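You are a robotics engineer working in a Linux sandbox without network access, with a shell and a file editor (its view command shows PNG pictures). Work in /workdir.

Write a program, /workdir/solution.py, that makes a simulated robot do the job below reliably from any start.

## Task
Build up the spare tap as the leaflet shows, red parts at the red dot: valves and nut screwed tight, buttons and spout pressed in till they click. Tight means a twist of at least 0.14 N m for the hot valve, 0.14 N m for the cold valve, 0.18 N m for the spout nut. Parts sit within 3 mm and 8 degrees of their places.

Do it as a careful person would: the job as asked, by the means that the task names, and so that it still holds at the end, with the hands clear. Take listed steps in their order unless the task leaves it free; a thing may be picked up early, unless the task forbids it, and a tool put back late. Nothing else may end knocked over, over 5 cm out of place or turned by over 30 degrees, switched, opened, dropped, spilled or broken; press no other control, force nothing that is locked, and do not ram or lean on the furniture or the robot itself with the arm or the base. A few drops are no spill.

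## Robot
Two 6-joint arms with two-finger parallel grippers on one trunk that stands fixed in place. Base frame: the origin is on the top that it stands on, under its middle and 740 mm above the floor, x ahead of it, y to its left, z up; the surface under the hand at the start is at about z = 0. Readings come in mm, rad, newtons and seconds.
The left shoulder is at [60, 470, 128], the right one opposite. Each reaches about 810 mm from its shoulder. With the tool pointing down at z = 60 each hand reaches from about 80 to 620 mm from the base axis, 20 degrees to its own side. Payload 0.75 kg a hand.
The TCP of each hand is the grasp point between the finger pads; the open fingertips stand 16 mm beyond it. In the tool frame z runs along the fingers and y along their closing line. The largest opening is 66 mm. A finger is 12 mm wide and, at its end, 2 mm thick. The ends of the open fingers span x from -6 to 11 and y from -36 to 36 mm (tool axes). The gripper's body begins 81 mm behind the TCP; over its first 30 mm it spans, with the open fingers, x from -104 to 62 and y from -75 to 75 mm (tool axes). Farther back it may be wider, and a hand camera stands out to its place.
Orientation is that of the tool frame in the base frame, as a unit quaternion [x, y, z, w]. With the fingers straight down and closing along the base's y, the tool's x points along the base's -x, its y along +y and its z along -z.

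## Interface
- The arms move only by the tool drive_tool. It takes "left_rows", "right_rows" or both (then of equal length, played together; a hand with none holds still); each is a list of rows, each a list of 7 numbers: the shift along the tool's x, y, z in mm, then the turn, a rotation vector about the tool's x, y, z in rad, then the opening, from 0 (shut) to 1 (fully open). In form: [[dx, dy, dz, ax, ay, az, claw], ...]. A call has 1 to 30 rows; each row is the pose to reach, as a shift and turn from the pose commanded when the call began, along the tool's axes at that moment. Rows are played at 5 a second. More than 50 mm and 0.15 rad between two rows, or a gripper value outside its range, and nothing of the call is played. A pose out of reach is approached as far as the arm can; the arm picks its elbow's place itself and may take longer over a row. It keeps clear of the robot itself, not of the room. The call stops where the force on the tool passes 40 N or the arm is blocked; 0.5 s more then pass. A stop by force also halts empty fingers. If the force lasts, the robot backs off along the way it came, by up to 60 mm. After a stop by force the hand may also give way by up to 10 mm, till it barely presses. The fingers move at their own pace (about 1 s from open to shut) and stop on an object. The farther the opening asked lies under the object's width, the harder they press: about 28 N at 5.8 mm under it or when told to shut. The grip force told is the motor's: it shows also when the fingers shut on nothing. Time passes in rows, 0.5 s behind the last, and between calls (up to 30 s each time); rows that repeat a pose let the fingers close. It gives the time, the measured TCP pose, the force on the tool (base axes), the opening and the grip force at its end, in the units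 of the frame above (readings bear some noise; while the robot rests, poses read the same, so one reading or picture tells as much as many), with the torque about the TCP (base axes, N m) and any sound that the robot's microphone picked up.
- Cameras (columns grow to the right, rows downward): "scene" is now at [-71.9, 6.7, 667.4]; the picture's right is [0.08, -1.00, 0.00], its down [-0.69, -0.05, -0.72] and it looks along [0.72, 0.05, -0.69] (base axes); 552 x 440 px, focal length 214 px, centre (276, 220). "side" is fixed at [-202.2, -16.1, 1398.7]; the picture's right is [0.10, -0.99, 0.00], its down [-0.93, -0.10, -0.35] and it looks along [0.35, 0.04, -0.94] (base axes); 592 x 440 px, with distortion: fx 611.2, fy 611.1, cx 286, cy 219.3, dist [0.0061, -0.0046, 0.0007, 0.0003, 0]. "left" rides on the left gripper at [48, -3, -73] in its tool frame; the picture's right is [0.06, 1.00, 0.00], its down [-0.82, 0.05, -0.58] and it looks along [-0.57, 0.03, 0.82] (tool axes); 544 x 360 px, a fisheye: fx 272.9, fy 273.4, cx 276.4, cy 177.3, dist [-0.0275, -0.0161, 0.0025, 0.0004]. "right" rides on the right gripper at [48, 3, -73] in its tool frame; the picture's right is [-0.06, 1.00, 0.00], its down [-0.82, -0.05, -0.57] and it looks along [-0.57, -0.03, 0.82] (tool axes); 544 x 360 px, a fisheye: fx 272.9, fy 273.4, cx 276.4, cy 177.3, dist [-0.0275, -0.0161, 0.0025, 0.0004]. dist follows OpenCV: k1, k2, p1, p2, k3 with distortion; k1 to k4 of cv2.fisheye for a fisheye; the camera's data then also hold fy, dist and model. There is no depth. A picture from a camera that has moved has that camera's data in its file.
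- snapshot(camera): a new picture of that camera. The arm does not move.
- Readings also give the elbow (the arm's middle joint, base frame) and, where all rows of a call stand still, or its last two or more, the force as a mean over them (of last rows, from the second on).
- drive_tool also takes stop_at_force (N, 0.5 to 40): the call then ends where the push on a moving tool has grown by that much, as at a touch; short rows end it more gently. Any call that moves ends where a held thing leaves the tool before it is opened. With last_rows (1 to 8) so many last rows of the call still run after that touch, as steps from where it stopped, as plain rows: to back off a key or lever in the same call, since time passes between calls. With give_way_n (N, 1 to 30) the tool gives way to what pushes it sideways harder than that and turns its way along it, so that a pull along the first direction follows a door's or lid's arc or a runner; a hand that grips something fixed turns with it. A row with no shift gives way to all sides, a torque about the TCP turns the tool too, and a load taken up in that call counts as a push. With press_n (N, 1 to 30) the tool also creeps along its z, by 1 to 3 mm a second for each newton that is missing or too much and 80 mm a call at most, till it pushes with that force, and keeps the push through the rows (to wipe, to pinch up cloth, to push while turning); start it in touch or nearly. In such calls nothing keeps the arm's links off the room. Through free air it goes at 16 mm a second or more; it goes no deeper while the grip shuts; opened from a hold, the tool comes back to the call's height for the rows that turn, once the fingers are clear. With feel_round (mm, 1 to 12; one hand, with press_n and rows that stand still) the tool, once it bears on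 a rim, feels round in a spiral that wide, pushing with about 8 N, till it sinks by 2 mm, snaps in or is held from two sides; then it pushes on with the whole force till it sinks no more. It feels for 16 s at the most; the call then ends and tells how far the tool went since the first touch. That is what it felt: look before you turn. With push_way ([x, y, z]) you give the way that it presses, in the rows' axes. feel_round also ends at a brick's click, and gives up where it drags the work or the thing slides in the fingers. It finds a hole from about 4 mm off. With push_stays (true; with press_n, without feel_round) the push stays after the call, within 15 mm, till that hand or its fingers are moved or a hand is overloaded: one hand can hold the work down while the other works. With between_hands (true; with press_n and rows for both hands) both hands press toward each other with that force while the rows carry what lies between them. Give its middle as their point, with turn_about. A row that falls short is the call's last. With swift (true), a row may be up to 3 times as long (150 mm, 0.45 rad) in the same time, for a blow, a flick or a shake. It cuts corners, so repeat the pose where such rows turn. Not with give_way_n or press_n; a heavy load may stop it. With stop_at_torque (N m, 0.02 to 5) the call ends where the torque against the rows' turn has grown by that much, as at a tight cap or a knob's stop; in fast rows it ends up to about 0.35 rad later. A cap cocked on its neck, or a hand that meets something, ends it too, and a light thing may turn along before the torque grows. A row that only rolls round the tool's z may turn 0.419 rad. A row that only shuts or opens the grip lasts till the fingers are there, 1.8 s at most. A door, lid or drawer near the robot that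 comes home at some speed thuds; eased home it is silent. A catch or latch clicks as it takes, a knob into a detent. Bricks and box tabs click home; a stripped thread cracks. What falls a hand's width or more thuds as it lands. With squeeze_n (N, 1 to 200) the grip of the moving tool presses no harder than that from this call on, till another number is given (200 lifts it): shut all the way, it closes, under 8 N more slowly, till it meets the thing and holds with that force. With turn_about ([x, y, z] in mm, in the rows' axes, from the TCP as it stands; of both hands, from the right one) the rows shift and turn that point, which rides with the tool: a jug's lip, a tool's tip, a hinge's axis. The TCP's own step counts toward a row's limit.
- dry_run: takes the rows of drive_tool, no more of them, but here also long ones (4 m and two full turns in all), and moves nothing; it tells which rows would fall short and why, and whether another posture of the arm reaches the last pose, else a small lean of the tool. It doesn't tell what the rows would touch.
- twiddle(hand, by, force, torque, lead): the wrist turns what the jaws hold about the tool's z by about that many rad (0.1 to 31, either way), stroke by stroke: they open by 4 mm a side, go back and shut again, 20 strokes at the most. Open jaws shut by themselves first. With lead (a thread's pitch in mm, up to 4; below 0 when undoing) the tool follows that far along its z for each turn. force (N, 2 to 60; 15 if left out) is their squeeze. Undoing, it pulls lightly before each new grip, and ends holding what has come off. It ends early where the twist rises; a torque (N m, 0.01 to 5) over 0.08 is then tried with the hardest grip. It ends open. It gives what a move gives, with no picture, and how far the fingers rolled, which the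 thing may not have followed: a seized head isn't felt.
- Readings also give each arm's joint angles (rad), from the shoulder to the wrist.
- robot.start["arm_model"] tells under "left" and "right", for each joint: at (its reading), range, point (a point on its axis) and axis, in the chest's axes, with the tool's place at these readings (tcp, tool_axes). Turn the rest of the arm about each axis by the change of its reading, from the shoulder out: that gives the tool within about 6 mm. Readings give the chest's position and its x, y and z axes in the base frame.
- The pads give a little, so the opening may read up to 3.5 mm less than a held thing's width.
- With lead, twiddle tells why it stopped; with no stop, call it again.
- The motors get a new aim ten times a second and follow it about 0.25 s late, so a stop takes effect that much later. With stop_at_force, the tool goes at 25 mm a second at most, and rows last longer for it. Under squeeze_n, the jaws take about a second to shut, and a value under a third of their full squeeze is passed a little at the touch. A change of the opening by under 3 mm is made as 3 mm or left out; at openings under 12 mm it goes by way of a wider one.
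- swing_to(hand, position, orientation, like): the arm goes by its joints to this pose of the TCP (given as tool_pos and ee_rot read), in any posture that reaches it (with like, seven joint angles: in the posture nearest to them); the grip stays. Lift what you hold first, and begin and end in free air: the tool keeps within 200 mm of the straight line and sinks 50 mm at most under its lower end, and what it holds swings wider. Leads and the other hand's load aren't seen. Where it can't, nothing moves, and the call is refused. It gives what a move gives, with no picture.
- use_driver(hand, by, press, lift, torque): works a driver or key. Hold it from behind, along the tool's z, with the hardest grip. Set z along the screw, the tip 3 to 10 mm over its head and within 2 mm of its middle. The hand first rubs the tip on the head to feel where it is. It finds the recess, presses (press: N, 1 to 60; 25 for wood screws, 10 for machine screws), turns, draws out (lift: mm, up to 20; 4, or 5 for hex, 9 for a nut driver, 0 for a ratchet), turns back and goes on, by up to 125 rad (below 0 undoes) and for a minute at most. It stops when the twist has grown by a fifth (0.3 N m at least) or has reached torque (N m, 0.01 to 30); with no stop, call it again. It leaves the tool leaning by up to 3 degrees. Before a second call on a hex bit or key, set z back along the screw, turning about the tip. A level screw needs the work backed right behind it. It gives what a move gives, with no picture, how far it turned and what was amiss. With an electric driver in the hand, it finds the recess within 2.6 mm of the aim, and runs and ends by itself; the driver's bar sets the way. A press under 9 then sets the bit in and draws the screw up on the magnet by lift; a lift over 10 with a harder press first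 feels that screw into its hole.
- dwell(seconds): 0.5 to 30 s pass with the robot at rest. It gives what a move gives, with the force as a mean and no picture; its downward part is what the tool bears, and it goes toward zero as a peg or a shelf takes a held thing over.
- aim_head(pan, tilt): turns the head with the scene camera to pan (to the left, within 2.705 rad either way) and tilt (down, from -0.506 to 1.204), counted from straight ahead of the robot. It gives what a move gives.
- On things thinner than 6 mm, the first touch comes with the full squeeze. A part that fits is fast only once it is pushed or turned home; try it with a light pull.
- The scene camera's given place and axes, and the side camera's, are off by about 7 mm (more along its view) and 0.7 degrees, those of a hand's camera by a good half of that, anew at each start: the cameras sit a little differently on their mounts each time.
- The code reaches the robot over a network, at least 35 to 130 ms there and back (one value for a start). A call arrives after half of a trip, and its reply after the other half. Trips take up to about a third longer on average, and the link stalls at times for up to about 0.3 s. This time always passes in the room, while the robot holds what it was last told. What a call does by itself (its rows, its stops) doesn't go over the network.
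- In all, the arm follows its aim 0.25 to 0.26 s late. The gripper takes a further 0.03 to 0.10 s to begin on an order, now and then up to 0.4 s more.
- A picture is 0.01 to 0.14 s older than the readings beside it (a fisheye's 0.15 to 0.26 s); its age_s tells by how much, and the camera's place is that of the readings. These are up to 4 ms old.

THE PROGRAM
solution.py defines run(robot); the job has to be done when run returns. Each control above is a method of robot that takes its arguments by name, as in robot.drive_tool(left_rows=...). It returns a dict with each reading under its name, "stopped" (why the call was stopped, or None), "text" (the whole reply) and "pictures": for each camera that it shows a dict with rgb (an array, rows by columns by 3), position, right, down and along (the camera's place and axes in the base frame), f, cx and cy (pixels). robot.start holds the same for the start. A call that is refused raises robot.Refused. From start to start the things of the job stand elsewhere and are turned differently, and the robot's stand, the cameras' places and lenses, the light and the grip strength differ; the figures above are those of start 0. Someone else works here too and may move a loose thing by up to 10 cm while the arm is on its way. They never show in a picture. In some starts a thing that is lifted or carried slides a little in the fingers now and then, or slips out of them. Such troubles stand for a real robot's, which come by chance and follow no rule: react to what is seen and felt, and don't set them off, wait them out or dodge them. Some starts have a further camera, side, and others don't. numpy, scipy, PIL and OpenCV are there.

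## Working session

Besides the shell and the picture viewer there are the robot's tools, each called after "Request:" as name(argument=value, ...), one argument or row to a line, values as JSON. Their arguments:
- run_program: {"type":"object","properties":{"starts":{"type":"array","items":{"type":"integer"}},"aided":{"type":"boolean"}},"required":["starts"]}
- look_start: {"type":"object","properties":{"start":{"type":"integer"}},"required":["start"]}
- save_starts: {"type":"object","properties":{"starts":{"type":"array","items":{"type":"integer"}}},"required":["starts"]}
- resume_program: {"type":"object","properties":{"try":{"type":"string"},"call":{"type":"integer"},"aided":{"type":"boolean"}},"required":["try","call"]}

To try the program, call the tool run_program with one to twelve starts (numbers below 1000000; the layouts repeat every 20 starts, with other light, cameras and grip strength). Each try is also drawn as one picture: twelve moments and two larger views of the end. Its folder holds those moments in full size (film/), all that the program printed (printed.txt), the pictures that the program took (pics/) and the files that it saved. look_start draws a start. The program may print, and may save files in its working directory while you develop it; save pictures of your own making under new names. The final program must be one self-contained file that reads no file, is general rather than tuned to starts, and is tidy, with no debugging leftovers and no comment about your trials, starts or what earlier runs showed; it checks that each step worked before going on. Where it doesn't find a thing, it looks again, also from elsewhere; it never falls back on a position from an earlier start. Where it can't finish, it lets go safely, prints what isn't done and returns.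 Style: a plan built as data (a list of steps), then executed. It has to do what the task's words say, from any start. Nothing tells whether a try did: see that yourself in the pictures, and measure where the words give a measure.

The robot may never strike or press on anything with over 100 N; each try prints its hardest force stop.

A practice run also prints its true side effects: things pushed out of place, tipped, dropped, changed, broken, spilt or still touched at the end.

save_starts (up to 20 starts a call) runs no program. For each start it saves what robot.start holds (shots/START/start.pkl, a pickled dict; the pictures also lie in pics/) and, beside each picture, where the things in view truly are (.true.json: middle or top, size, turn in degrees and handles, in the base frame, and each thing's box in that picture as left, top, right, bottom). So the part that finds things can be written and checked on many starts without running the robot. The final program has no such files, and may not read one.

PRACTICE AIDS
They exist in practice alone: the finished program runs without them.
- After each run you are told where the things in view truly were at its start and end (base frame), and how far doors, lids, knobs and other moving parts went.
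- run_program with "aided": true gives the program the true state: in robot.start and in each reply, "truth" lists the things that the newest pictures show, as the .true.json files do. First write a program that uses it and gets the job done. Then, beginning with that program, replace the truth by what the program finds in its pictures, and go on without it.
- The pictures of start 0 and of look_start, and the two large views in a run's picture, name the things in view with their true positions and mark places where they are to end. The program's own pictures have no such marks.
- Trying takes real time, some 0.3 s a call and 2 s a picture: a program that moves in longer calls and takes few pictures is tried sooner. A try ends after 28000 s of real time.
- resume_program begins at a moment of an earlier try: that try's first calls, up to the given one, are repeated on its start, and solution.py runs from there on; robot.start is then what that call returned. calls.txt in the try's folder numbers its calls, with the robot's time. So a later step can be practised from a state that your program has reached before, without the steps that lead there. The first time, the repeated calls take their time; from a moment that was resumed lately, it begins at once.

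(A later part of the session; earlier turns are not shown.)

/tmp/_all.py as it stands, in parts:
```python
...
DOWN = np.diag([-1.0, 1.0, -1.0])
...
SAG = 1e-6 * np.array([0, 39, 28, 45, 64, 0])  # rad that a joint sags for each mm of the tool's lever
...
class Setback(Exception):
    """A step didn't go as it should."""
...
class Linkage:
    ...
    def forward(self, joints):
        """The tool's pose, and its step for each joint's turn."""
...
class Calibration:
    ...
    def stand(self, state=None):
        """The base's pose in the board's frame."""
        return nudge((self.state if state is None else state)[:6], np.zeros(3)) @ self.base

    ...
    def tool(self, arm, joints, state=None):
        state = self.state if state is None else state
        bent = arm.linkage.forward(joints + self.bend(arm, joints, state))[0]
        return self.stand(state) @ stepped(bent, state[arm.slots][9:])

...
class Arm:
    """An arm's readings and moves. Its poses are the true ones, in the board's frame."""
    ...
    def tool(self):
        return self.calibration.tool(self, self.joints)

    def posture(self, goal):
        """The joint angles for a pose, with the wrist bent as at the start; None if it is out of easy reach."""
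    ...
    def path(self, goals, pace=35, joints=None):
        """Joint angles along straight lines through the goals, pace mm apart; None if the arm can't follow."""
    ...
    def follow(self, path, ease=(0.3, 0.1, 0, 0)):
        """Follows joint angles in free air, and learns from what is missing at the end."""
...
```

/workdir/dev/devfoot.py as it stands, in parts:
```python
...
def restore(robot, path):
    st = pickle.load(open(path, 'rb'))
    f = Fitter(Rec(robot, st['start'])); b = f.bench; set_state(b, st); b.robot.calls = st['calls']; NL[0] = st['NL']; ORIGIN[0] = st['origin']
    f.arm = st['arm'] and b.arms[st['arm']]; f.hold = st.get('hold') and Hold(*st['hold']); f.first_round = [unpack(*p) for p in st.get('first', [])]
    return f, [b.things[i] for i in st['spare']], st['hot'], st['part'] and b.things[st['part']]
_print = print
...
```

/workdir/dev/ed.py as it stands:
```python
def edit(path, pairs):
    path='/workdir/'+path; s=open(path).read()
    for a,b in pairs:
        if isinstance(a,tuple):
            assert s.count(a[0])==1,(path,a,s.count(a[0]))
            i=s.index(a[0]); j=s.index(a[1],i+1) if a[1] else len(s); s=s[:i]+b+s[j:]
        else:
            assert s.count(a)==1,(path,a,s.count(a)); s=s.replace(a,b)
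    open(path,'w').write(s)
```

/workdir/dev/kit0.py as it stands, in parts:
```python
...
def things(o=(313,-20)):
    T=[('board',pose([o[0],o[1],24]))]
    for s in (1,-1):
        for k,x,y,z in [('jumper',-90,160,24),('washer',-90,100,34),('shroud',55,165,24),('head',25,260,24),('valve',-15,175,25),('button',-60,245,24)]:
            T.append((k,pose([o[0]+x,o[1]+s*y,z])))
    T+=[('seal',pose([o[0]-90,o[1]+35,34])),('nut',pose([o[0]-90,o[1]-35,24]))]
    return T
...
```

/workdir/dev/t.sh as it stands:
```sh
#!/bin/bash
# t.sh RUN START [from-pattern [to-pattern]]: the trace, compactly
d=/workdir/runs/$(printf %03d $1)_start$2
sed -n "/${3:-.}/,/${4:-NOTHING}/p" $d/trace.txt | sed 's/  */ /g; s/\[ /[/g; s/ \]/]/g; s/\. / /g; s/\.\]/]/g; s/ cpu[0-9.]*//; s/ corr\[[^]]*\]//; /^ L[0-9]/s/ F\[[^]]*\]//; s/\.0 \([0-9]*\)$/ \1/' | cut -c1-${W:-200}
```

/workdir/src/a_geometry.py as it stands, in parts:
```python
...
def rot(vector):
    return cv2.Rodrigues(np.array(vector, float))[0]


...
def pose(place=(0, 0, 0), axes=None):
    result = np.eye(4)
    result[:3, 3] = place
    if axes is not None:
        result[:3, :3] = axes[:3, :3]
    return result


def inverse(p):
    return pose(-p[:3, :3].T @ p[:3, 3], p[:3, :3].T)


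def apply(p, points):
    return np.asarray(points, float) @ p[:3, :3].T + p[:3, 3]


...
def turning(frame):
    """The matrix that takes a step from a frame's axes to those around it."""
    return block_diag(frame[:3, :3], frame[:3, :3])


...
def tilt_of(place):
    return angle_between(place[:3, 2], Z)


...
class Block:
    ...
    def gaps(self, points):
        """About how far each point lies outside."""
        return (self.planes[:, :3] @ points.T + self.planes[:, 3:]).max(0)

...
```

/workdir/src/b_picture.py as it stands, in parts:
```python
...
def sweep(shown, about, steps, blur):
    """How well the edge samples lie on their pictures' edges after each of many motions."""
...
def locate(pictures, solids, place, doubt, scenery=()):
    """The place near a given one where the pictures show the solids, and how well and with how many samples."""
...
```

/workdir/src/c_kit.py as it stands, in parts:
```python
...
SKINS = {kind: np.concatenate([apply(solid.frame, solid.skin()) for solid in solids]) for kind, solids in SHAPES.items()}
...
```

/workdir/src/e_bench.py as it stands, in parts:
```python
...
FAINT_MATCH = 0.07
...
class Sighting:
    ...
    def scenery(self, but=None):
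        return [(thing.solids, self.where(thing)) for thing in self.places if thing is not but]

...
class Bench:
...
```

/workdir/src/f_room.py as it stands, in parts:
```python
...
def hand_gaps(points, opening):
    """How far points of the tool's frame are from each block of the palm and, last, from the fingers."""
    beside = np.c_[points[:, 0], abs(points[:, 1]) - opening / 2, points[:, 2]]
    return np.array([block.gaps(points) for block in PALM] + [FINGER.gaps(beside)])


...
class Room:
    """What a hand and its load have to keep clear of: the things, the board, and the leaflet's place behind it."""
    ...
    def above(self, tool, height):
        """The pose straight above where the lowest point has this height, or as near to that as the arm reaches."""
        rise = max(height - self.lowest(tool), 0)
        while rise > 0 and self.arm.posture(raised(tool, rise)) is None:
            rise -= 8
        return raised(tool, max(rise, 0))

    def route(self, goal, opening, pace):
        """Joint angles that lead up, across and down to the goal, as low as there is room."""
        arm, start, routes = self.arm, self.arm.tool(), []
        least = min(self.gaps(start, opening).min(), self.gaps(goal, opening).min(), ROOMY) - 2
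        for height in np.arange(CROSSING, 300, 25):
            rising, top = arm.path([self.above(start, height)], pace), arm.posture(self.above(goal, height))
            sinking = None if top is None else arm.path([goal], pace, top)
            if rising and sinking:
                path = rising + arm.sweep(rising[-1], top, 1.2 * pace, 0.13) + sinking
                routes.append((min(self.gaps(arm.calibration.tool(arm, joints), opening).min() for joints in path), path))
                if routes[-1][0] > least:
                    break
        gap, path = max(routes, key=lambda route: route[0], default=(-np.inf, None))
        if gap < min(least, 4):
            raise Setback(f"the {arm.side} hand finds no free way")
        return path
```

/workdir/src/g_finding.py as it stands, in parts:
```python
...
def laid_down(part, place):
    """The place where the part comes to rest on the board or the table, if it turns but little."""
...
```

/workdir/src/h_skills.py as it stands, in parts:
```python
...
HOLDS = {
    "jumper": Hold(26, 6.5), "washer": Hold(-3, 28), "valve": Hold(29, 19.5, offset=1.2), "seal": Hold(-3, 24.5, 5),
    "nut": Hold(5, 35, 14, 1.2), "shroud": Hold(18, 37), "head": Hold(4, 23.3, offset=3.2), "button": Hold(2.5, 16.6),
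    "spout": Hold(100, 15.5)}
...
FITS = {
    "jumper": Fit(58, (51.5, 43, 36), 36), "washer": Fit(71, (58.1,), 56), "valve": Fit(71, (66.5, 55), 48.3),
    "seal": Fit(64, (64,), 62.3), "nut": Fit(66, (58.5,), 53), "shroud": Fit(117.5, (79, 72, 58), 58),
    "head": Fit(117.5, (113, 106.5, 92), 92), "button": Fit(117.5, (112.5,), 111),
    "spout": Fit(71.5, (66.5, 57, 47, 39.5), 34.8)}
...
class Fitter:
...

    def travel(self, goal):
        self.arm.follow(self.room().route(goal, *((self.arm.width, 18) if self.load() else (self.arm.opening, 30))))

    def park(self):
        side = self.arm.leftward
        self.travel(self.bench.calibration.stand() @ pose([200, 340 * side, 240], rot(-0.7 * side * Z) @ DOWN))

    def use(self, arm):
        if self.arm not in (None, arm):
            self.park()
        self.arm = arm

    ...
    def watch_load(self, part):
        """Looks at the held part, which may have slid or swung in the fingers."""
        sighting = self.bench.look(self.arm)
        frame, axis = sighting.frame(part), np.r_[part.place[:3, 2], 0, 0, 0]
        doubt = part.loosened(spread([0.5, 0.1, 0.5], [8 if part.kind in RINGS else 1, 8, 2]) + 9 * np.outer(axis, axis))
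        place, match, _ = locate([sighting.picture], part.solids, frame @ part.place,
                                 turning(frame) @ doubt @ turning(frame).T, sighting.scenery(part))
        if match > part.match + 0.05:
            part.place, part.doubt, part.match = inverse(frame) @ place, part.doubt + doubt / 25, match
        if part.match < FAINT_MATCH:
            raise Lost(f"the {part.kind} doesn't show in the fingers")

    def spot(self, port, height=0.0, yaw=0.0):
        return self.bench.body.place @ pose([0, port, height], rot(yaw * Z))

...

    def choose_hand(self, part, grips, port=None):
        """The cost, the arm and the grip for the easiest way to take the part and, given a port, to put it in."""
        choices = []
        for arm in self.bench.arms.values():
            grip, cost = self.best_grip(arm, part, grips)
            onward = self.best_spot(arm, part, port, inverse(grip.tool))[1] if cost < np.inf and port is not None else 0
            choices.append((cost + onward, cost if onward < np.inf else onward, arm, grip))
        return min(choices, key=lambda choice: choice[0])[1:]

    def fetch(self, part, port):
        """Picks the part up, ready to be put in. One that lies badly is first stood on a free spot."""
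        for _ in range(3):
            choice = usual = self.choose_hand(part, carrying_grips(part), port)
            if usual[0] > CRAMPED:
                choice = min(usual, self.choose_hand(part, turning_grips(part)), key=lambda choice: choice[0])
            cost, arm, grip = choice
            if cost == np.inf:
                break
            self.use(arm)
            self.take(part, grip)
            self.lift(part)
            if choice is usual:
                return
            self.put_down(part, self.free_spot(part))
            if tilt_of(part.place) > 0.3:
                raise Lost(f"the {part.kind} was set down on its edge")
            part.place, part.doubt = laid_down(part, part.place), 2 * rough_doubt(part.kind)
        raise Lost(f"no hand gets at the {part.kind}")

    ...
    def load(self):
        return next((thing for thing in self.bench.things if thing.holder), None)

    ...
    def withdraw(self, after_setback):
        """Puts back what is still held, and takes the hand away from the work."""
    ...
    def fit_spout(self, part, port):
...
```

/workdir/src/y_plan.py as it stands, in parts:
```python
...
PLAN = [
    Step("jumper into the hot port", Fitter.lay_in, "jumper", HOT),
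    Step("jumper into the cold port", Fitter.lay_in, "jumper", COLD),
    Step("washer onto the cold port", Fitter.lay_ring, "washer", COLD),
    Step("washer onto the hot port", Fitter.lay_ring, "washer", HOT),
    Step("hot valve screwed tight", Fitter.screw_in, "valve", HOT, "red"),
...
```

Request:
run_program(
  starts=[21,23,28,30],
  aided=true,
)

```text
start 21: the program ran to its end; ended at 0 s after 0 calls; force stops 0; side effects: none; picture: runs/061_start21/film.png
truly, at the start (base frame, mm): valve jumper middle [223.0, 140.0, 42.0], turned -90.0 degrees; fibre washer middle [223.0, 80.0, 35.0], turned -90.0 degrees; valve shroud middle [368.0, 145.0, 41.0], turned -90.0 degrees; cross head middle [338.0, 240.0, 33.0], turned -110.0 degrees; valve jumper middle [223.0, -180.0, 42.0], turned -90.0 degrees; fibre washer middle [223.0, -120.0, 35.0], turned -90.0 degrees; valve shroud middle [368.0, -185.0, 41.0], turned -90.0 degrees; cross head middle [338.0, -280.0, 33.0], turned -70.0 degrees; spout seal middle [223.0, 15.0, 36.0], turned -90.0 degrees; hot valve middle [298.0, 155.0, 60.0], turned -90.0 degrees; index button middle [253.0, 225.0, 30.0], turned -90.0 degrees; cold valve middle [298.0, -195.0, 60.0], turned -90.0 degrees; index button middle [253.0, -265.0, 30.0], turned -90.0 degrees; spout nut middle [223.0, -55.0, 33.0], turned -90.0 degrees; swan neck spout middle [425.0, -205.0, 117.0], turned 180.0 degrees; mixer body middle [350.0, -20.0, 56.0], turned -90.0 degrees
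truly, at the end (base frame, mm): valve jumper middle [223.0, 140.0, 42.0], turned -90.0 degrees; fibre washer middle [223.0, 80.0, 35.0], turned -90.0 degrees; valve shroud middle [368.0, 145.0, 41.0], turned -90.0 degrees; cross head middle [338.0, 240.0, 33.0], turned -110.0 degrees; valve jumper middle [223.0, -180.0, 42.0], turned -90.0 degrees; fibre washer middle [223.0, -120.0, 35.0], turned -90.0 degrees; valve shroud middle [368.0, -185.0, 41.0], turned -90.0 degrees; cross head middle [338.0, -280.0, 33.0], turned -70.0 degrees; spout seal middle [223.0, 15.0, 36.0], turned -90.0 degrees; hot valve middle [298.0, 155.0, 60.0], turned -90.0 degrees; index button middle [253.0, 225.0, 30.0], turned -90.0 degrees; cold valve middle [298.0, -195.0, 60.0], turned -90.0 degrees; index button middle [253.0, -265.0, 30.0], turned -90.0 degrees; spout nut middle [223.0, -55.0, 33.0], turned -90.0 degrees; swan neck spout middle [425.0, -205.0, 117.0], turned 180.0 degrees; mixer body middle [350.0, -20.0, 56.0], turned -90.0 degrees
c0 ep in PLAN]
  File "solution.py", line 1442, in __init__
    self.bench = Bench(robot)
                 
  File "solution.py", line 1040, in __init__
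    self.calibration = Calibration(inverse(find_board(robot)), spread([8, 8, 6], [0.6, 0.6, 1]))
                                           
  File "solution.py", line 1029, in find_board
    place, match, _ = max(finds, key=lambda find: find.match)
    
ValueError: too many values to unpack (expected 3)

c0 wall 3 cpu 2

start 23: the program ran to its end; ended at 0 s after 0 calls; force stops 0; side effects: none; picture: runs/061_start23/film.png
truly, at the start (base frame, mm): valve jumper middle [173.0, 140.0, 42.0], turned -90.0 degrees; fibre washer middle [173.0, 80.0, 35.0], turned -90.0 degrees; valve shroud middle [318.0, 145.0, 41.0], turned -90.0 degrees; cross head middle [288.0, 240.0, 33.0], turned -110.0 degrees; valve jumper middle [173.0, -180.0, 42.0], turned -90.0 degrees; fibre washer middle [173.0, -120.0, 35.0], turned -90.0 degrees; valve shroud middle [318.0, -185.0, 41.0], turned -90.0 degrees; cross head middle [288.0, -280.0, 33.0], turned -70.0 degrees; spout seal middle [173.0, 15.0, 36.0], turned -90.0 degrees; hot valve middle [248.0, 155.0, 60.0], turned -90.0 degrees; index button middle [203.0, 225.0, 30.0], turned -90.0 degrees; cold valve middle [248.0, -195.0, 60.0], turned -90.0 degrees; index button middle [203.0, -265.0, 30.0], turned -90.0 degrees; spout nut middle [173.0, -55.0, 33.0], turned -90.0 degrees; swan neck spout middle [375.0, -205.0, 117.0], turned -180.0 degrees; mixer body middle [300.0, -20.0, 56.0], turned -90.0 degrees
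truly, at the end (base frame, mm): valve jumper middle [173.0, 140.0, 42.0], turned -90.0 degrees; fibre washer middle [173.0, 80.0, 35.0], turned -90.0 degrees; valve shroud middle [318.0, 145.0, 41.0], turned -90.0 degrees; cross head middle [288.0, 240.0, 33.0], turned -110.0 degrees; valve jumper middle [173.0, -180.0, 42.0], turned -90.0 degrees; fibre washer middle [173.0, -120.0, 35.0], turned -90.0 degrees; valve shroud middle [318.0, -185.0, 41.0], turned -90.0 degrees; cross head middle [288.0, -280.0, 33.0], turned -70.0 degrees; spout seal middle [173.0, 15.0, 36.0], turned -90.0 degrees; hot valve middle [248.0, 155.0, 60.0], turned -90.0 degrees; index button middle [203.0, 225.0, 30.0], turned -90.0 degrees; cold valve middle [248.0, -195.0, 60.0], turned -90.0 degrees; index button middle [203.0, -265.0, 30.0], turned -90.0 degrees; spout nut middle [173.0, -55.0, 33.0], turned -90.0 degrees; swan neck spout middle [375.0, -205.0, 117.0], turned -180.0 degrees; mixer body middle [300.0, -20.0, 56.0], turned -90.0 degrees
c0 ep in PLAN]
  File "solution.py", line 1442, in __init__
    self.bench = Bench(robot)
                 
  File "solution.py", line 1040, in __init__
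    self.calibration = Calibration(inverse(find_board(robot)), spread([8, 8, 6], [0.6, 0.6, 1]))
                                           
  File "solution.py", line 1029, in find_board
    place, match, _ = max(finds, key=lambda find: find.match)
    
ValueError: too many values to unpack (expected 3)

c0 wall 3 cpu 2

start 28: the program ran to its end; ended at 0 s after 0 calls; force stops 0; side effects: none; picture: runs/061_start28/film.png
truly, at the start (base frame, mm): valve jumper middle [223.0, 90.0, 42.0], turned -90.0 degrees; fibre washer middle [223.0, 30.0, 35.0], turned -90.0 degrees; valve shroud middle [368.0, 95.0, 41.0], turned -90.0 degrees; cross head middle [338.0, 190.0, 33.0], turned -110.0 degrees; valve jumper middle [223.0, -230.0, 42.0], turned -90.0 degrees; fibre washer middle [223.0, -170.0, 35.0], turned -90.0 degrees; valve shroud middle [368.0, -235.0, 41.0], turned -90.0 degrees; cross head middle [338.0, -330.0, 33.0], turned -70.0 degrees; spout seal middle [223.0, -35.0, 36.0], turned -90.0 degrees; hot valve middle [298.0, 105.0, 60.0], turned -90.0 degrees; index button middle [253.0, 175.0, 30.0], turned -90.0 degrees; cold valve middle [298.0, -245.0, 60.0], turned -90.0 degrees; index button middle [253.0, -315.0, 30.0], turned -90.0 degrees; spout nut middle [223.0, -105.0, 33.0], turned -90.0 degrees; swan neck spout middle [425.0, -255.0, 117.0], turned 180.0 degrees; mixer body middle [350.0, -70.0, 56.0], turned -90.0 degrees
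truly, at the end (base frame, mm): valve jumper middle [223.0, 90.0, 42.0], turned -90.0 degrees; fibre washer middle [223.0, 30.0, 35.0], turned -90.0 degrees; valve shroud middle [368.0, 95.0, 41.0], turned -90.0 degrees; cross head middle [338.0, 190.0, 33.0], turned -110.0 degrees; valve jumper middle [223.0, -230.0, 42.0], turned -90.0 degrees; fibre washer middle [223.0, -170.0, 35.0], turned -90.0 degrees; valve shroud middle [368.0, -235.0, 41.0], turned -90.0 degrees; cross head middle [338.0, -330.0, 33.0], turned -70.0 degrees; spout seal middle [223.0, -35.0, 36.0], turned -90.0 degrees; hot valve middle [298.0, 105.0, 60.0], turned -90.0 degrees; index button middle [253.0, 175.0, 30.0], turned -90.0 degrees; cold valve middle [298.0, -245.0, 60.0], turned -90.0 degrees; index button middle [253.0, -315.0, 30.0], turned -90.0 degrees; spout nut middle [223.0, -105.0, 33.0], turned -90.0 degrees; swan neck spout middle [425.0, -255.0, 117.0], turned 180.0 degrees; mixer body middle [350.0, -70.0, 56.0], turned -90.0 degrees
c0 ep in PLAN]
  File "solution.py", line 1442, in __init__
    self.bench = Bench(robot)
                 
  File "solution.py", line 1040, in __init__
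    self.calibration = Calibration(inverse(find_board(robot)), spread([8, 8, 6], [0.6, 0.6, 1]))
                                           
  File "solution.py", line 1029, in find_board
    place, match, _ = max(finds, key=lambda find: find.match)
    
ValueError: too many values to unpack (expected 3)

c0 wall 3 cpu 3

start 30: the program ran to its end; ended at 0 s after 0 calls; force stops 0; side effects: none; picture: runs/061_start30/film.png
truly, at the start (base frame, mm): valve jumper middle [273.0, 140.0, 42.0], turned -90.0 degrees; fibre washer middle [273.0, 80.0, 35.0], turned -90.0 degrees; valve shroud middle [418.0, 145.0, 41.0], turned -90.0 degrees; cross head middle [388.0, 240.0, 33.0], turned -110.0 degrees; valve jumper middle [273.0, -180.0, 42.0], turned -90.0 degrees; fibre washer middle [273.0, -120.0, 35.0], turned -90.0 degrees; valve shroud middle [418.0, -185.0, 41.0], turned -90.0 degrees; cross head middle [388.0, -280.0, 33.0], turned -70.0 degrees; spout seal middle [273.0, 15.0, 36.0], turned -90.0 degrees; hot valve middle [348.0, 155.0, 60.0], turned -90.0 degrees; index button middle [303.0, 225.0, 30.0], turned -90.0 degrees; cold valve middle [348.0, -195.0, 60.0], turned -90.0 degrees; index button middle [303.0, -265.0, 30.0], turned -90.0 degrees; spout nut middle [273.0, -55.0, 33.0], turned -90.0 degrees; swan neck spout middle [475.0, -205.0, 117.0], turned -180.0 degrees; mixer body middle [400.0, -20.0, 56.0], turned -90.0 degrees
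truly, at the end (base frame, mm): valve jumper middle [273.0, 140.0, 42.0], turned -90.0 degrees; fibre washer middle [273.0, 80.0, 35.0], turned -90.0 degrees; valve shroud middle [418.0, 145.0, 41.0], turned -90.0 degrees; cross head middle [388.0, 240.0, 33.0], turned -110.0 degrees; valve jumper middle [273.0, -180.0, 42.0], turned -90.0 degrees; fibre washer middle [273.0, -120.0, 35.0], turned -90.0 degrees; valve shroud middle [418.0, -185.0, 41.0], turned -90.0 degrees; cross head middle [388.0, -280.0, 33.0], turned -70.0 degrees; spout seal middle [273.0, 15.0, 36.0], turned -90.0 degrees; hot valve middle [348.0, 155.0, 60.0], turned -90.0 degrees; index button middle [303.0, 225.0, 30.0], turned -90.0 degrees; cold valve middle [348.0, -195.0, 60.0], turned -90.0 degrees; index button middle [303.0, -265.0, 30.0], turned -90.0 degrees; spout nut middle [273.0, -55.0, 33.0], turned -90.0 degrees; swan neck spout middle [475.0, -205.0, 117.0], turned -180.0 degrees; mixer body middle [400.0, -20.0, 56.0], turned -90.0 degrees
c0 ep in PLAN]
  File "solution.py", line 1442, in __init__
    self.bench = Bench(robot)
                 
  File "solution.py", line 1040, in __init__
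    self.calibration = Calibration(inverse(find_board(robot)), spread([8, 8, 6], [0.6, 0.6, 1]))
                                           
  File "solution.py", line 1029, in find_board
    place, match, _ = max(finds, key=lambda find: find.match)
    
ValueError: too many values to unpack (expected 3)

c0 wall 3 cpu 2
```

```bash
cd /workdir && export OMP_NUM_THREADS=1 OPENBLAS_NUM_THREADS=1 && python3 - <<'E'
import sys; sys.path.insert(0,'dev')
from ed import edit
edit('src/e_bench.py',[("""        place, match, _ = max(finds, key=lambda find: find.match)
        if match > 0.24:
            return place
""","""        best = max(finds, key=lambda find: find.match)
        if best.match > 0.24:
            return best.place
""")])
edit('src/h_skills.py',[(("        place, match, _ = locate([sighting","        if part.match < FAINT_MATCH:"),"""        find = locate([sighting.picture], part.solids, frame @ part.place,
                      turning(frame) @ doubt @ turning(frame).T, sighting.scenery(part))
        if find.match > part.match + 0.05:
            part.place, part.doubt, part.match = inverse(frame) @ find.place, part.doubt + doubt / 25, find.match
""")])
E
cat > dev/mock.py <<'E'
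"""kinematic stand-in for the robot: exercises the planning code"""
from lib import *
import lib
def mock(path):
    st=pickle.load(open(path,'rb'))
    class R(Fake):
        def __init__(s): s.start=st['start']
    f,spare,hot,part=restore(R(),path); lib.RECS.clear(); b=f.bench; b.robot.log=[(0,0,{'left_gripper_force':0,'right_gripper_force':0})]; b.robot.truth=None
    def send(a,rows,aim,**o):
        a.aim=aim; a.joints=aim-a.droop-SAG*a.linkage.forward(aim)[1][2]; a.width=a.opening or f.hold.width; b.robot.calls+=1; a.force=np.zeros(3)
        return {'stopped':None}
    def look(s,arm,picture=None):
        for t in s.things: t.match=0.3
    Arm.send=send; Arm.anchor=lambda a:setattr(a,'adrift',False); Bench.look=look; Fitter.watch_load=lambda s,p:None
    Arm.twist=lambda a:0.6*(a.opening==0); Arm.bear=lambda a,*x:a.sounds.append(1); lib.FRICTION_LAG=0; lib.SAG*=0
    for a in b.arms.values(): a.droop*=0
    return f,spare,hot
if __name__=='__main__':
    f,spare,hot=mock(f'/workdir/runs/060_start{sys.argv[1]}/ck_0.pkl'); t0=time.time()
    for step in PLAN:
        port=step.port*hot; part=min((p for p in spare if (p.kind,p.colour)==(step.kind,step.colour)),key=lambda p:abs(p.place[1,3]-port)); spare.remove(part)
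        lib.LOG.clear(); step.skill(f,part,port); lib._print(step.kind,[l.strip()[12:] for l in lib.LOG if 'choose' in l],f.bench.robot.calls,f'{time.time()-t0:.0f}s',end='; ')
    f.withdraw(False)
E
cd dev; python3 mock.py 31 2>&1 | tail -8
```

```text
  File "/tmp/_all.py", line 2070, in g
    r = f(self, *a, **k); say(f'    {name}', show(self, r, *a, **k)); return r
  File "/tmp/_all.py", line 1453, in travel
    self.arm.follow(self.room().route(goal, *((self.arm.width, 18) if self.load() else (self.arm.opening, 30))))
                    ~~~~~~~~~~~~~~~~~^^^^^^^^^^^^^^^^^^^^^^^^^^^^^^^^^^^^^^^^^^^^^^^^^^^^^^^^^^^^^^^^^^^^^^^^^^
  File "/tmp/_all.py", line 1152, in route
    raise Setback(f"the {arm.side} hand finds no free way")
lib.Setback: the right hand finds no free way
```

```bash
cd /workdir/dev && export OMP_NUM_THREADS=1 OPENBLAS_NUM_THREADS=1 && python3 mock.py 31 2>&1 | grep -v '\^' | cut -c1-900 | head -12
```

```text
jumper ['0 left lean0 spare20 own0'] 33 4s; jumper ['0 right lean0 spare20 own0'] 46 8s; washer ['2 right lean0 spare20 own0'] 57 10s; washer ['2 left lean0 spare20 own0'] 69 12s; valve ['0 left lean0 spare20 own0'] 89 14s; valve ['0 right lean0 spare20 own0'] 110 17s; seal ['2 left lean0 spare20 own0'] 122 19s; nut ['4 left lean0 spare20 own0'] 141 20s; shroud ['66 right lean17 spare20 own0'] 155 25s; shroud ['0 left lean0 spare20 own0'] 168 29s; head ['2 left lean0 spare20 own0'] 180 30s; head ['5 right lean0 spare20 own0'] 193 30s; button ['0 right lean0 spare20 own0'] 212 34s; button ['0 left lean0 spare20 own0'] 232 38s; Traceback (most recent call last):
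  File "/workdir/dev/mock.py", line 22, in <module>
    lib.LOG.clear(); step.skill(f,part,port); lib._print(step.kind,[l.strip()[12:] for l in lib.LOG if 'choose' in l],f.bench.robot.calls,f'{time.time()-t0:.0f}s',end='; ')
  File "/tmp/_all.py", line 1921, in fit_spout
    self.swivel(part, port)
  File "/tmp/_all.py", line 1907, in swivel
    self.take(part, grip)
  File "/tmp/_all.py", line 1592, in take
    self.travel(part.place @ pose(grip.approach) @ grip.tool)
  File "/tmp/_all.py", line 2070, in g
    r = f(self, *a, **k); say(f'    {name}', show(self, r, *a, **k)); return r
  File "/tmp/_all.py", line 1453, in travel
```

```bash
cd /workdir/dev && export OMP_NUM_THREADS=1 OPENBLAS_NUM_THREADS=1 && cat > m1.py <<'E'
from mock import *
f,spare,hot=mock(f'/workdir/runs/060_start{sys.argv[1]}/ck_0.pkl')
for step,p in zip(PLAN[:-1],spare): p.place=f.spot(step.port*hot,FITS[p.kind].seat)
route=Room.route
def r(s,goal,opening,pace):
    try: return route(s,goal,opening,pace)
    except Setback:
        a=s.arm; lib._print(a.tool(),goal,a.posture(goal),s.gaps(a.tool(),opening).min(),s.gaps(goal,opening).min(),spare[-1].place); raise
Room.route=r
try: f.fit_spout(spare[-1],0)
except Setback as e: lib._print(e)
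lib._print('\n'.join(l for l in lib.LOG if 'travel' in l))
E
python3 m1.py 31; W=150 ./t.sh 050 11 | grep -A60 'STEP 14' | grep travel
```

```text
[[  -0.9    0.     0.4 -150.1]
 [   0.     1.    -0.     0.1]
 [  -0.4   -0.    -0.9  190. ]
 [   0.     0.     0.     1. ]] [[ -0.7   0.3   0.6 -34.3]
 [  0.2   1.   -0.2  15.7]
 [ -0.6  -0.   -0.8 145.8]
 [  0.    0.    0.    1. ]] None 121.59021181998284 23.58461299614447 [[-0.3  1.   0.   9.7]
 [-1.  -0.3  0.  -0.7]
 [ 0.   0.   1.  35.8]
 [ 0.   0.   0.   1. ]]
the right hand finds no free way
    travel r c21 to[ 109.7 -285.   108.1] yaw90 miss[0. 0. 0.] elbow1.52
    travel r c26 to[  9.9   0.2 190.9] yaw75 miss[0. 0. 0.] elbow0.62
    travel r c34 to[-150.1    0.1  190. ] yaw-0 miss[-0. -0.  0.] elbow0.87sed: can't read /workdir/runs/040_start11/trace.txt: No such file or directory
```

```bash
cd /workdir && export OMP_NUM_THREADS=1 OPENBLAS_NUM_THREADS=1 && python3 - <<'E'
import sys; sys.path.insert(0,'dev')
from ed import edit
edit('src/h_skills.py',[('if hand_gaps(points[points[:, 2] < -25], HOLDS["spout"].width).min() > 1:','if (hand_gaps(points[points[:, 2] < -25], HOLDS["spout"].width) > 1).all():')])
E
cd dev; (for s in 31 28 26; do python3 m1.py $s 2>&1 | tail -2; done; SHIFT=-50,0 python3 m1.py 26 2>&1 | tail -2) | sed 's/miss\[[^]]*\]//g; s/travel//g; s/choose_hand//g'
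```

```text
the right hand finds no free way
 38 right lean20 spare20 own0;  r c21 to[ 109.7 -285. 108.1] yaw90  elbow1.52;  r c26 to[ 9.9 0.2 190.9] yaw75  elbow0.62;  r c34 to[-150.1 0.1 190. ] yaw-0  elbow0.87;  139 right lean40 spare20 own31;  r c35 to[-29.7 -19.9 142.2] yaw31  elbow1.44
 42 right lean20 spare20 own0;  r c21 to[ 108.4 -284.9 107.9] yaw89  elbow1.87;  r c26 to[ 9.7 0.3 190.9] yaw150  elbow1.01;  r c35 to[-150.1 0.2 190. ] yaw-0  elbow1.50;  117 right lean40 spare20 own31;  r c36 to[ 18.9 -43.2 142.2] yaw106  elbow1.78;  r c44 to[-150.1 0.2 190. ] yaw-0  elbow1.50;  137 right lean78 spare20 own0;  r c45 to[ -8.3 -50.2 195.2] yaw-22  elbow2.34;  r c52 to[-150.1 0.2 190. ] yaw-0  elbow1.50
 40 right lean20 spare20 own0;  r c21 to[ 109.8 -285.2 107.9] yaw90  elbow1.81;  r c26 to[ 10. 0.1 190.9] yaw105  elbow1.08;  r c34 to[-150. -0.2 190. ] yaw0  elbow1.26;  111 right lean40 spare20 own31;  r c35 to[-13.9 -37.4 142.2] yaw62  elbow1.89;  r c43 to[-150. -0.2 190. ] yaw0  elbow1.26;  137 right lean78 spare20 own0;  r c45 to[ -8.1 -50.4 195.2] yaw-22  elbow2.23;  r c53 to[-150. -0.2 190. ] yaw0  elbow1.26
 40 right lean20 spare20 own0;  r c21 to[ 109.8 -285.2 107.9] yaw90  elbow1.99;  r c26 to[ 9.9 0.1 190.9] yaw120  elbow1.17;  r c34 to[-150. -0.2 190. ] yaw0  elbow1.26;  111 right lean40 spare20 own31;  r c35 to[ -3.4 -42.3 142.2] yaw77  elbow1.97;  r c43 to[-150. -0.2 190. ] yaw0  elbow1.26;  137 right lean78 spare20 own0;  r c45 to[ -8.1 -50.4 195.2] yaw-22  elbow2.34;  r c53 to[-150. -0.2 190. ] yaw0  elbow1.26
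```

```bash
cd /workdir/dev && export OMP_NUM_THREADS=1 OPENBLAS_NUM_THREADS=1 && W=150 ./t.sh 50 11 | grep -A160 'STEP 14' | grep travel; cat > m2.py <<'E'
from mock import *
f,spare,hot=mock(f'/workdir/runs/060_start31/ck_0.pkl'); a=f.bench.arms['right']
for h in (100,105):
  o=[]
  for yaw in range(60,181,15):
    tool=pose(h*Z,rot(np.radians(yaw)*Z)@rot(-0.7*Y)@DOWN)@pose([-2,0,-5]); P=apply(inverse(tool),SKINS['spout']); o.append(round(hand_gaps(P[P[:,2]<-25],15.5).min(initial=99)))
  lib._print(h,o)
lib._print(a.linkage.limits.T)
for yaw in range(-45,140,30):
    tool=pose([10,0,140],rot(np.radians(yaw)*Z)@rot(-0.7*Y)@DOWN); a.linkage.allows=lambda j,m=0:j is not None; lib._print(yaw,a.posture(tool))
E
python3 m2.py
```

```text
 travel l c611 to[-165.7 312.4 216.3] yaw-40 miss[1.6 0.2 -3.9] elbow2.04
 travel r c612 to[110 -284.7 108.2] yaw91 miss[-2.8 1.5 0.1] elbow1.50
 travel r c620 to[10.5 0.3 190] yaw74 miss[4.7 1.8 3.8] elbow0.58
 travel r c632 to[-149.8 0.8 190] yaw-0 miss[0.4 0.8 -0.7] elbow0.87
 travel r c634 to[-35 14.6 146.3] yaw-13 miss[-3.1 2.4 -0.5] elbow0.46
 travel r c647 to[-149.8 0.9 190] yaw-0 miss[-0.3 -0.7 0.1] elbow0.86
 travel r c649 to[-8.9 -48.9 196] yaw-23 miss[1.4 3 0.2] elbow1.96
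 travel r c682 to[-149.8 1 190] yaw-0 miss[-0.1 0.1 2.6] elbow0.87
 travel r c684 to[-160.4 -368 214.2] yaw41 miss[0.4 0.9 0.2] elbow2.04
100 [-8, -3, -1, 0, 1, 2, 2, 3, 3]
105 [-8, -5, -3, -1, 0, 1, 3, 3, 4]
[[-3.1 -1.8  0.  -3.1 -1.8 -3.1]
 [ 3.1  1.2  3.1  3.1  2.2  3.1]]
-45 None
-15 [ 1.2  0.9  0.6 -0.7  1.6  1.4]
15 [ 1.2  0.5  1.2 -0.6  1.1  1.2]
45 [ 1.1  0.4  1.4 -0.3  0.7  0.5]
75 [ 0.9  0.4  1.4  0.3  0.7 -0.5]
105 [ 0.8  0.6  1.1  0.6  1.1 -1.2]
135 None
```

```bash
cd /workdir/dev && export OMP_NUM_THREADS=1 OPENBLAS_NUM_THREADS=1 && python3 - <<'E'
from ed import edit
edit('dev/m1.py',[("lib._print(a.tool(),goal,a.posture(goal),s.gaps(a.tool(),opening).min(),s.gaps(goal,opening).min(),spare[-1].place)","lib._print(a.tool()[:3,3],a.joints,a.posture(a.tool()),a.posture(goal),[round(s.gaps(a.calibration.tool(a,j),opening).min()) for j in a.sweep(a.joints,a.posture(goal))],[s.above(t,250)[2,3] for t in (a.tool(),goal)])")])
E
python3 m1.py 31 2>&1 | head -1
```

```text
[ 38.3 -34.1 140.9] [ 0.7  0.9  0.5  0.7  1.7 -1.5] [ 0.7  0.9  0.5  0.7  1.7 -1.5] [ 1.4  0.6  0.9 -0.5  1.6  1.4] [11, 8, 7, 2, -3, -10, -15, -15, -15, -9, -3, 0, 2, 6, 3, 3, 10, 25, 30] [np.float64(148.3333605073139), np.float64(244.34150186221666)]
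```

```bash
cd /workdir && export OMP_NUM_THREADS=1 OPENBLAS_NUM_THREADS=1 && python3 - <<'E'
import sys; sys.path.insert(0,'dev')
from ed import edit
edit('src/h_skills.py',[('.width) > 1).all():','.width) > -2).all():'),
(("    def travel(","    def use("),'''    def rest(self):
        side = self.arm.leftward
        return self.bench.calibration.stand() @ pose([200, 340 * side, 240], rot(-0.7 * side * Z) @ DOWN)

    def travel(self, goal):
        """Goes to a pose; by way of the arm's rest if there is no free way otherwise."""
        room, opening, pace = self.room(), *((self.arm.width, 18) if self.load() else (self.arm.opening, 30))
        path = room.route(goal, opening, pace)
        detour = None if path else room.route(self.rest(), opening, pace)
        if detour:
            self.arm.follow(detour)
            path = room.route(goal, opening, pace)
        if not path:
            raise Setback(f"the {self.arm.side} hand finds no free way")
        self.arm.follow(path)

'''),("            self.park()\n        self.arm = arm","            self.travel(self.rest())\n        self.arm = arm"),("            self.park()\n","            self.travel(self.rest())\n"),
("tools += [place @ grip.tool for place in onward]","tools += [place @ pose(share * grip.approach) @ grip.tool for place in onward for share in (0, 1)]")])
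edit('src/f_room.py',[("""        if gap < min(least, 4):
            raise Setback(f"the {arm.side} hand finds no free way")
        return path""","        return path if gap >= min(least, 4) else None"),("as low as there is room.","as low as there is room; None if there is none.")])
E
cd dev; (python3 m1.py 31 2>&1 | tail -2;  SHIFT=0,-50 python3 m1.py 31 2>&1 | tail -2) | sed 's/miss\[[^]]*\]//g; s/travel//g; s/choose_hand//g'
cat > m3.py <<'E'
from mock import *
rng=np.random.default_rng(int(sys.argv[2]))
for kind in sys.argv[3:]:
  out=[]
  for k in range(6):
    f,spare,hot=mock(f'/workdir/runs/060_start{sys.argv[1]}/ck_0.pkl'); n=[s.kind for s in PLAN].index(kind); part=spare[n]; f.bench.things.remove(part)
    for step,p in zip(PLAN[:n],spare): p.place=f.spot(step.port*hot,FITS[p.kind].seat)
    while 1:
        pl=pose([rng.uniform(-125,125),rng.uniform(-250,250),50],Rotation.random(random_state=rng).as_matrix())
        for _ in range(5): pl=laid_down(part,pl)
        if tilt_of(pl)>0.5 and f.room().tree.query(apply(pl,part.skin))[0].min()>4 and (abs(pl[1,3])>110 or abs(pl[0,3]-10)>40): break
    part.place=pl; f.bench.things.append(part); lib.LOG.clear(); t0=time.time()
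    try: f.fetch(part,PLAN[n].port*hot); e='ok'
    except Setback as x: e=str(x)[-22:]
    lib._print(kind,pl[:2,3].round(),f'{np.degrees(tilt_of(pl)):.0f}:',*[' '.join(l.split()[1:])+';' for l in lib.LOG if ('choose' in l or 'free_spot' in l) and 'inf' not in l],e,f'{time.time()-t0:.0f}s')
E
(python3 m3.py 31 1 valve jumper head > /tmp/a.txt 2>&1 & python3 m3.py 26 2 valve button spout > /tmp/b.txt 2>&1; wait); tail -q -n 18 /tmp/a.txt /tmp/b.txt | sed 's/spare20//g; s/  */ /g'
```

```text
 38 right lean20 spare20 own0;  r c21 to[ 109.7 -285. 108.1] yaw90  elbow1.52;  r c26 to[ 9.9 0.2 190.9] yaw75  elbow0.62;  r c34 to[-150.1 0.1 190. ] yaw-0  elbow0.87;  99 right lean40 spare20 own10;  r c35 to[-35.9 3.5 141.3] yaw2  elbow0.96;  r c42 to[-150.1 0.1 190. ] yaw-0  elbow0.87;  137 right lean78 spare20 own0;  r c43 to[ -8.3 -50.3 195.2] yaw-22  elbow1.96;  r c50 to[-150.1 0.1 190. ] yaw-0  elbow0.87
 39 right lean20 spare20 own0;  r c21 to[ 109.7 -285. 108.1] yaw90  elbow1.59;  r c26 to[ 9.9 0.2 190.9] yaw90  elbow0.94;  r c34 to[-150.1 0.1 190. ] yaw-0  elbow1.22;  79 right lean40 spare20 own0;  r c35 to[-36.8 3.6 140.8] yaw2  elbow1.30;  r c42 to[-150.1 0.1 190. ] yaw-0  elbow1.22;  137 right lean78 spare20 own0;  r c43 to[ -8.3 -50.3 195.2] yaw-22  elbow2.09;  r c50 to[-150.1 0.1 190. ] yaw-0  elbow1.22
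valve [ -64. -122.] 98: 556 right lean90 spare9 own515; [ -96.4 -151.8 6.2] tilt34; s set down on its edge 20s
valve [ -0. -213.] 180: 785 right lean130 own681; [-101.7 -175. 16.7] tilt95; s set down on its edge 30s
valve [-106. 202.] 180: 792 right lean130 own681; [-101.7 -175. 16.8] tilt95; s set down on its edge 36s
valve [ 76. 131.] 98: 1659 left lean120 spare9 own681; [-100.5 -177.1 9.6] tilt64; s set down on its edge 17s
valve [-116. 168.] 98: 485 left lean90 own471; [ -96.4 -184.2 6.3] tilt34; s set down on its edge 16s
valve [119. 97.] 98: 1176 left lean100 spare9 own683; [ -98. -181.4 7.5] tilt44; s set down on its edge 20s
jumper [-48. 155.] 101: 522 left lean70 own435; [ 88.2 254.4 2.8] tilt14; 1 left lean0 own0; ok 15s
jumper [-116. -203.] 101: 495 right lean70 own435; [-91. 193.6 2.8] tilt14; 0 left lean0 own0; ok 19s
jumper [ 96. -146.] 101: 1292 right lean90 spare9 own644; [-92.8 190.5 5.8] tilt34; hand finds no free way 20s
jumper [-104. -64.] 101: 598 right lean80 spare9 own516; [-91.9 192. 4.3] tilt24; s set down on its edge 18s
jumper [ 92. -182.] 101: 5871 right lean90 spare9 own644; [-92.8 190.5 5.8] tilt34; hand finds no free way 19s
jumper [ 83. 218.] 101: 821 left lean110 spare9 own756; [ 85. 260. 8.] tilt54; s set down on its edge 12s
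head [ 20. 143.] 54: hand gets at the head 0s
head [ 61. -161.] 54: hand gets at the head 0s
head [ -73. -164.] 125: hand gets at the head 0s
head [-73. -33.] 33: 121 left lean0 own18; ok 1s
head [119. -55.] 54: hand gets at the head 0s
head [ 48. -142.] 34: 3701 right lean40 spare9 own253; [ -89.6 -195. 1.7] tilt5; 1 right lean0 own0; [ -89.6 -196. 0.7] tilt0; 0 right lean0 own0; [ -89.6 -196. 0.7] tilt0; doesn't come to stand 40s
valve [-63. 188.] 180: 771 right lean130 own681; [-101.7 -175. 16.2] tilt95; s set down on its edge 35s
valve [82. -1.] 97: 582 left lean100 own524; [-99.9 178.1 9. ] tilt58; s set down on its edge 17s
valve [ -99. -230.] 98: 368 right lean50 own262; [ -89.6 -136.6 2.1] tilt8; 0 right lean0 own0; [ -89.6 -140. 0.7] tilt0; 0 right lean0 own0; [ -89.6 -140. 0.7] tilt0; doesn't come to stand 81s
valve [ -50. -214.] 180: 788 right lean130 own681; [-101.7 -119. 16.8] tilt95; s set down on its edge 35s
valve [ -89. -146.] 98: 521 right lean80 spare9 own463; [-94.5 187.4 4.7] tilt24; s set down on its edge 17s
valve [ 96. 239.] 180: 769 left lean130 own681; m can't reach that far 27s
button [-109. -158.] 89: 430 right lean70 own367; [ -87.1 -250.5 5.5] tilt35; s set down on its edge 16s
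button [ 75. -223.] 137: 729 right lean110 own660; [ -91.8 -199.8 8.3] tilt61; s set down on its edge 16s
button [103. 86.] 138: 887 left lean120 own719; [ 47.3 247.6 9.2] tilt85; s set down on its edge 16s
button [-95. 235.] 136: 589 left lean100 own525; [-91.6 199.4 7.3] tilt51; s set down on its edge 15s
button [ 48. -207.] 137: 916 right lean160 own838; [ -86. -249.9 13.6] tilt125; s set down on its edge 16s
button [-51. 76.] 89: 319 right lean40 own210; [ -44.4 -252.2 1.4] tilt5; 0 right lean0 own0; ok 23s
spout [ -72. -157.] 140: hand gets at the spout 0s
spout [-248. 246.] 140: hand gets at the spout 0s
spout [76. -8.] 90: hand gets at the spout 0s
spout [-60. 212.] 140: hand gets at the spout 0s
spout [ 5. -127.] 140: hand gets at the spout 0s
spout [ 51. 225.] 90: 15280 left lean80 own451; ok 1s
```

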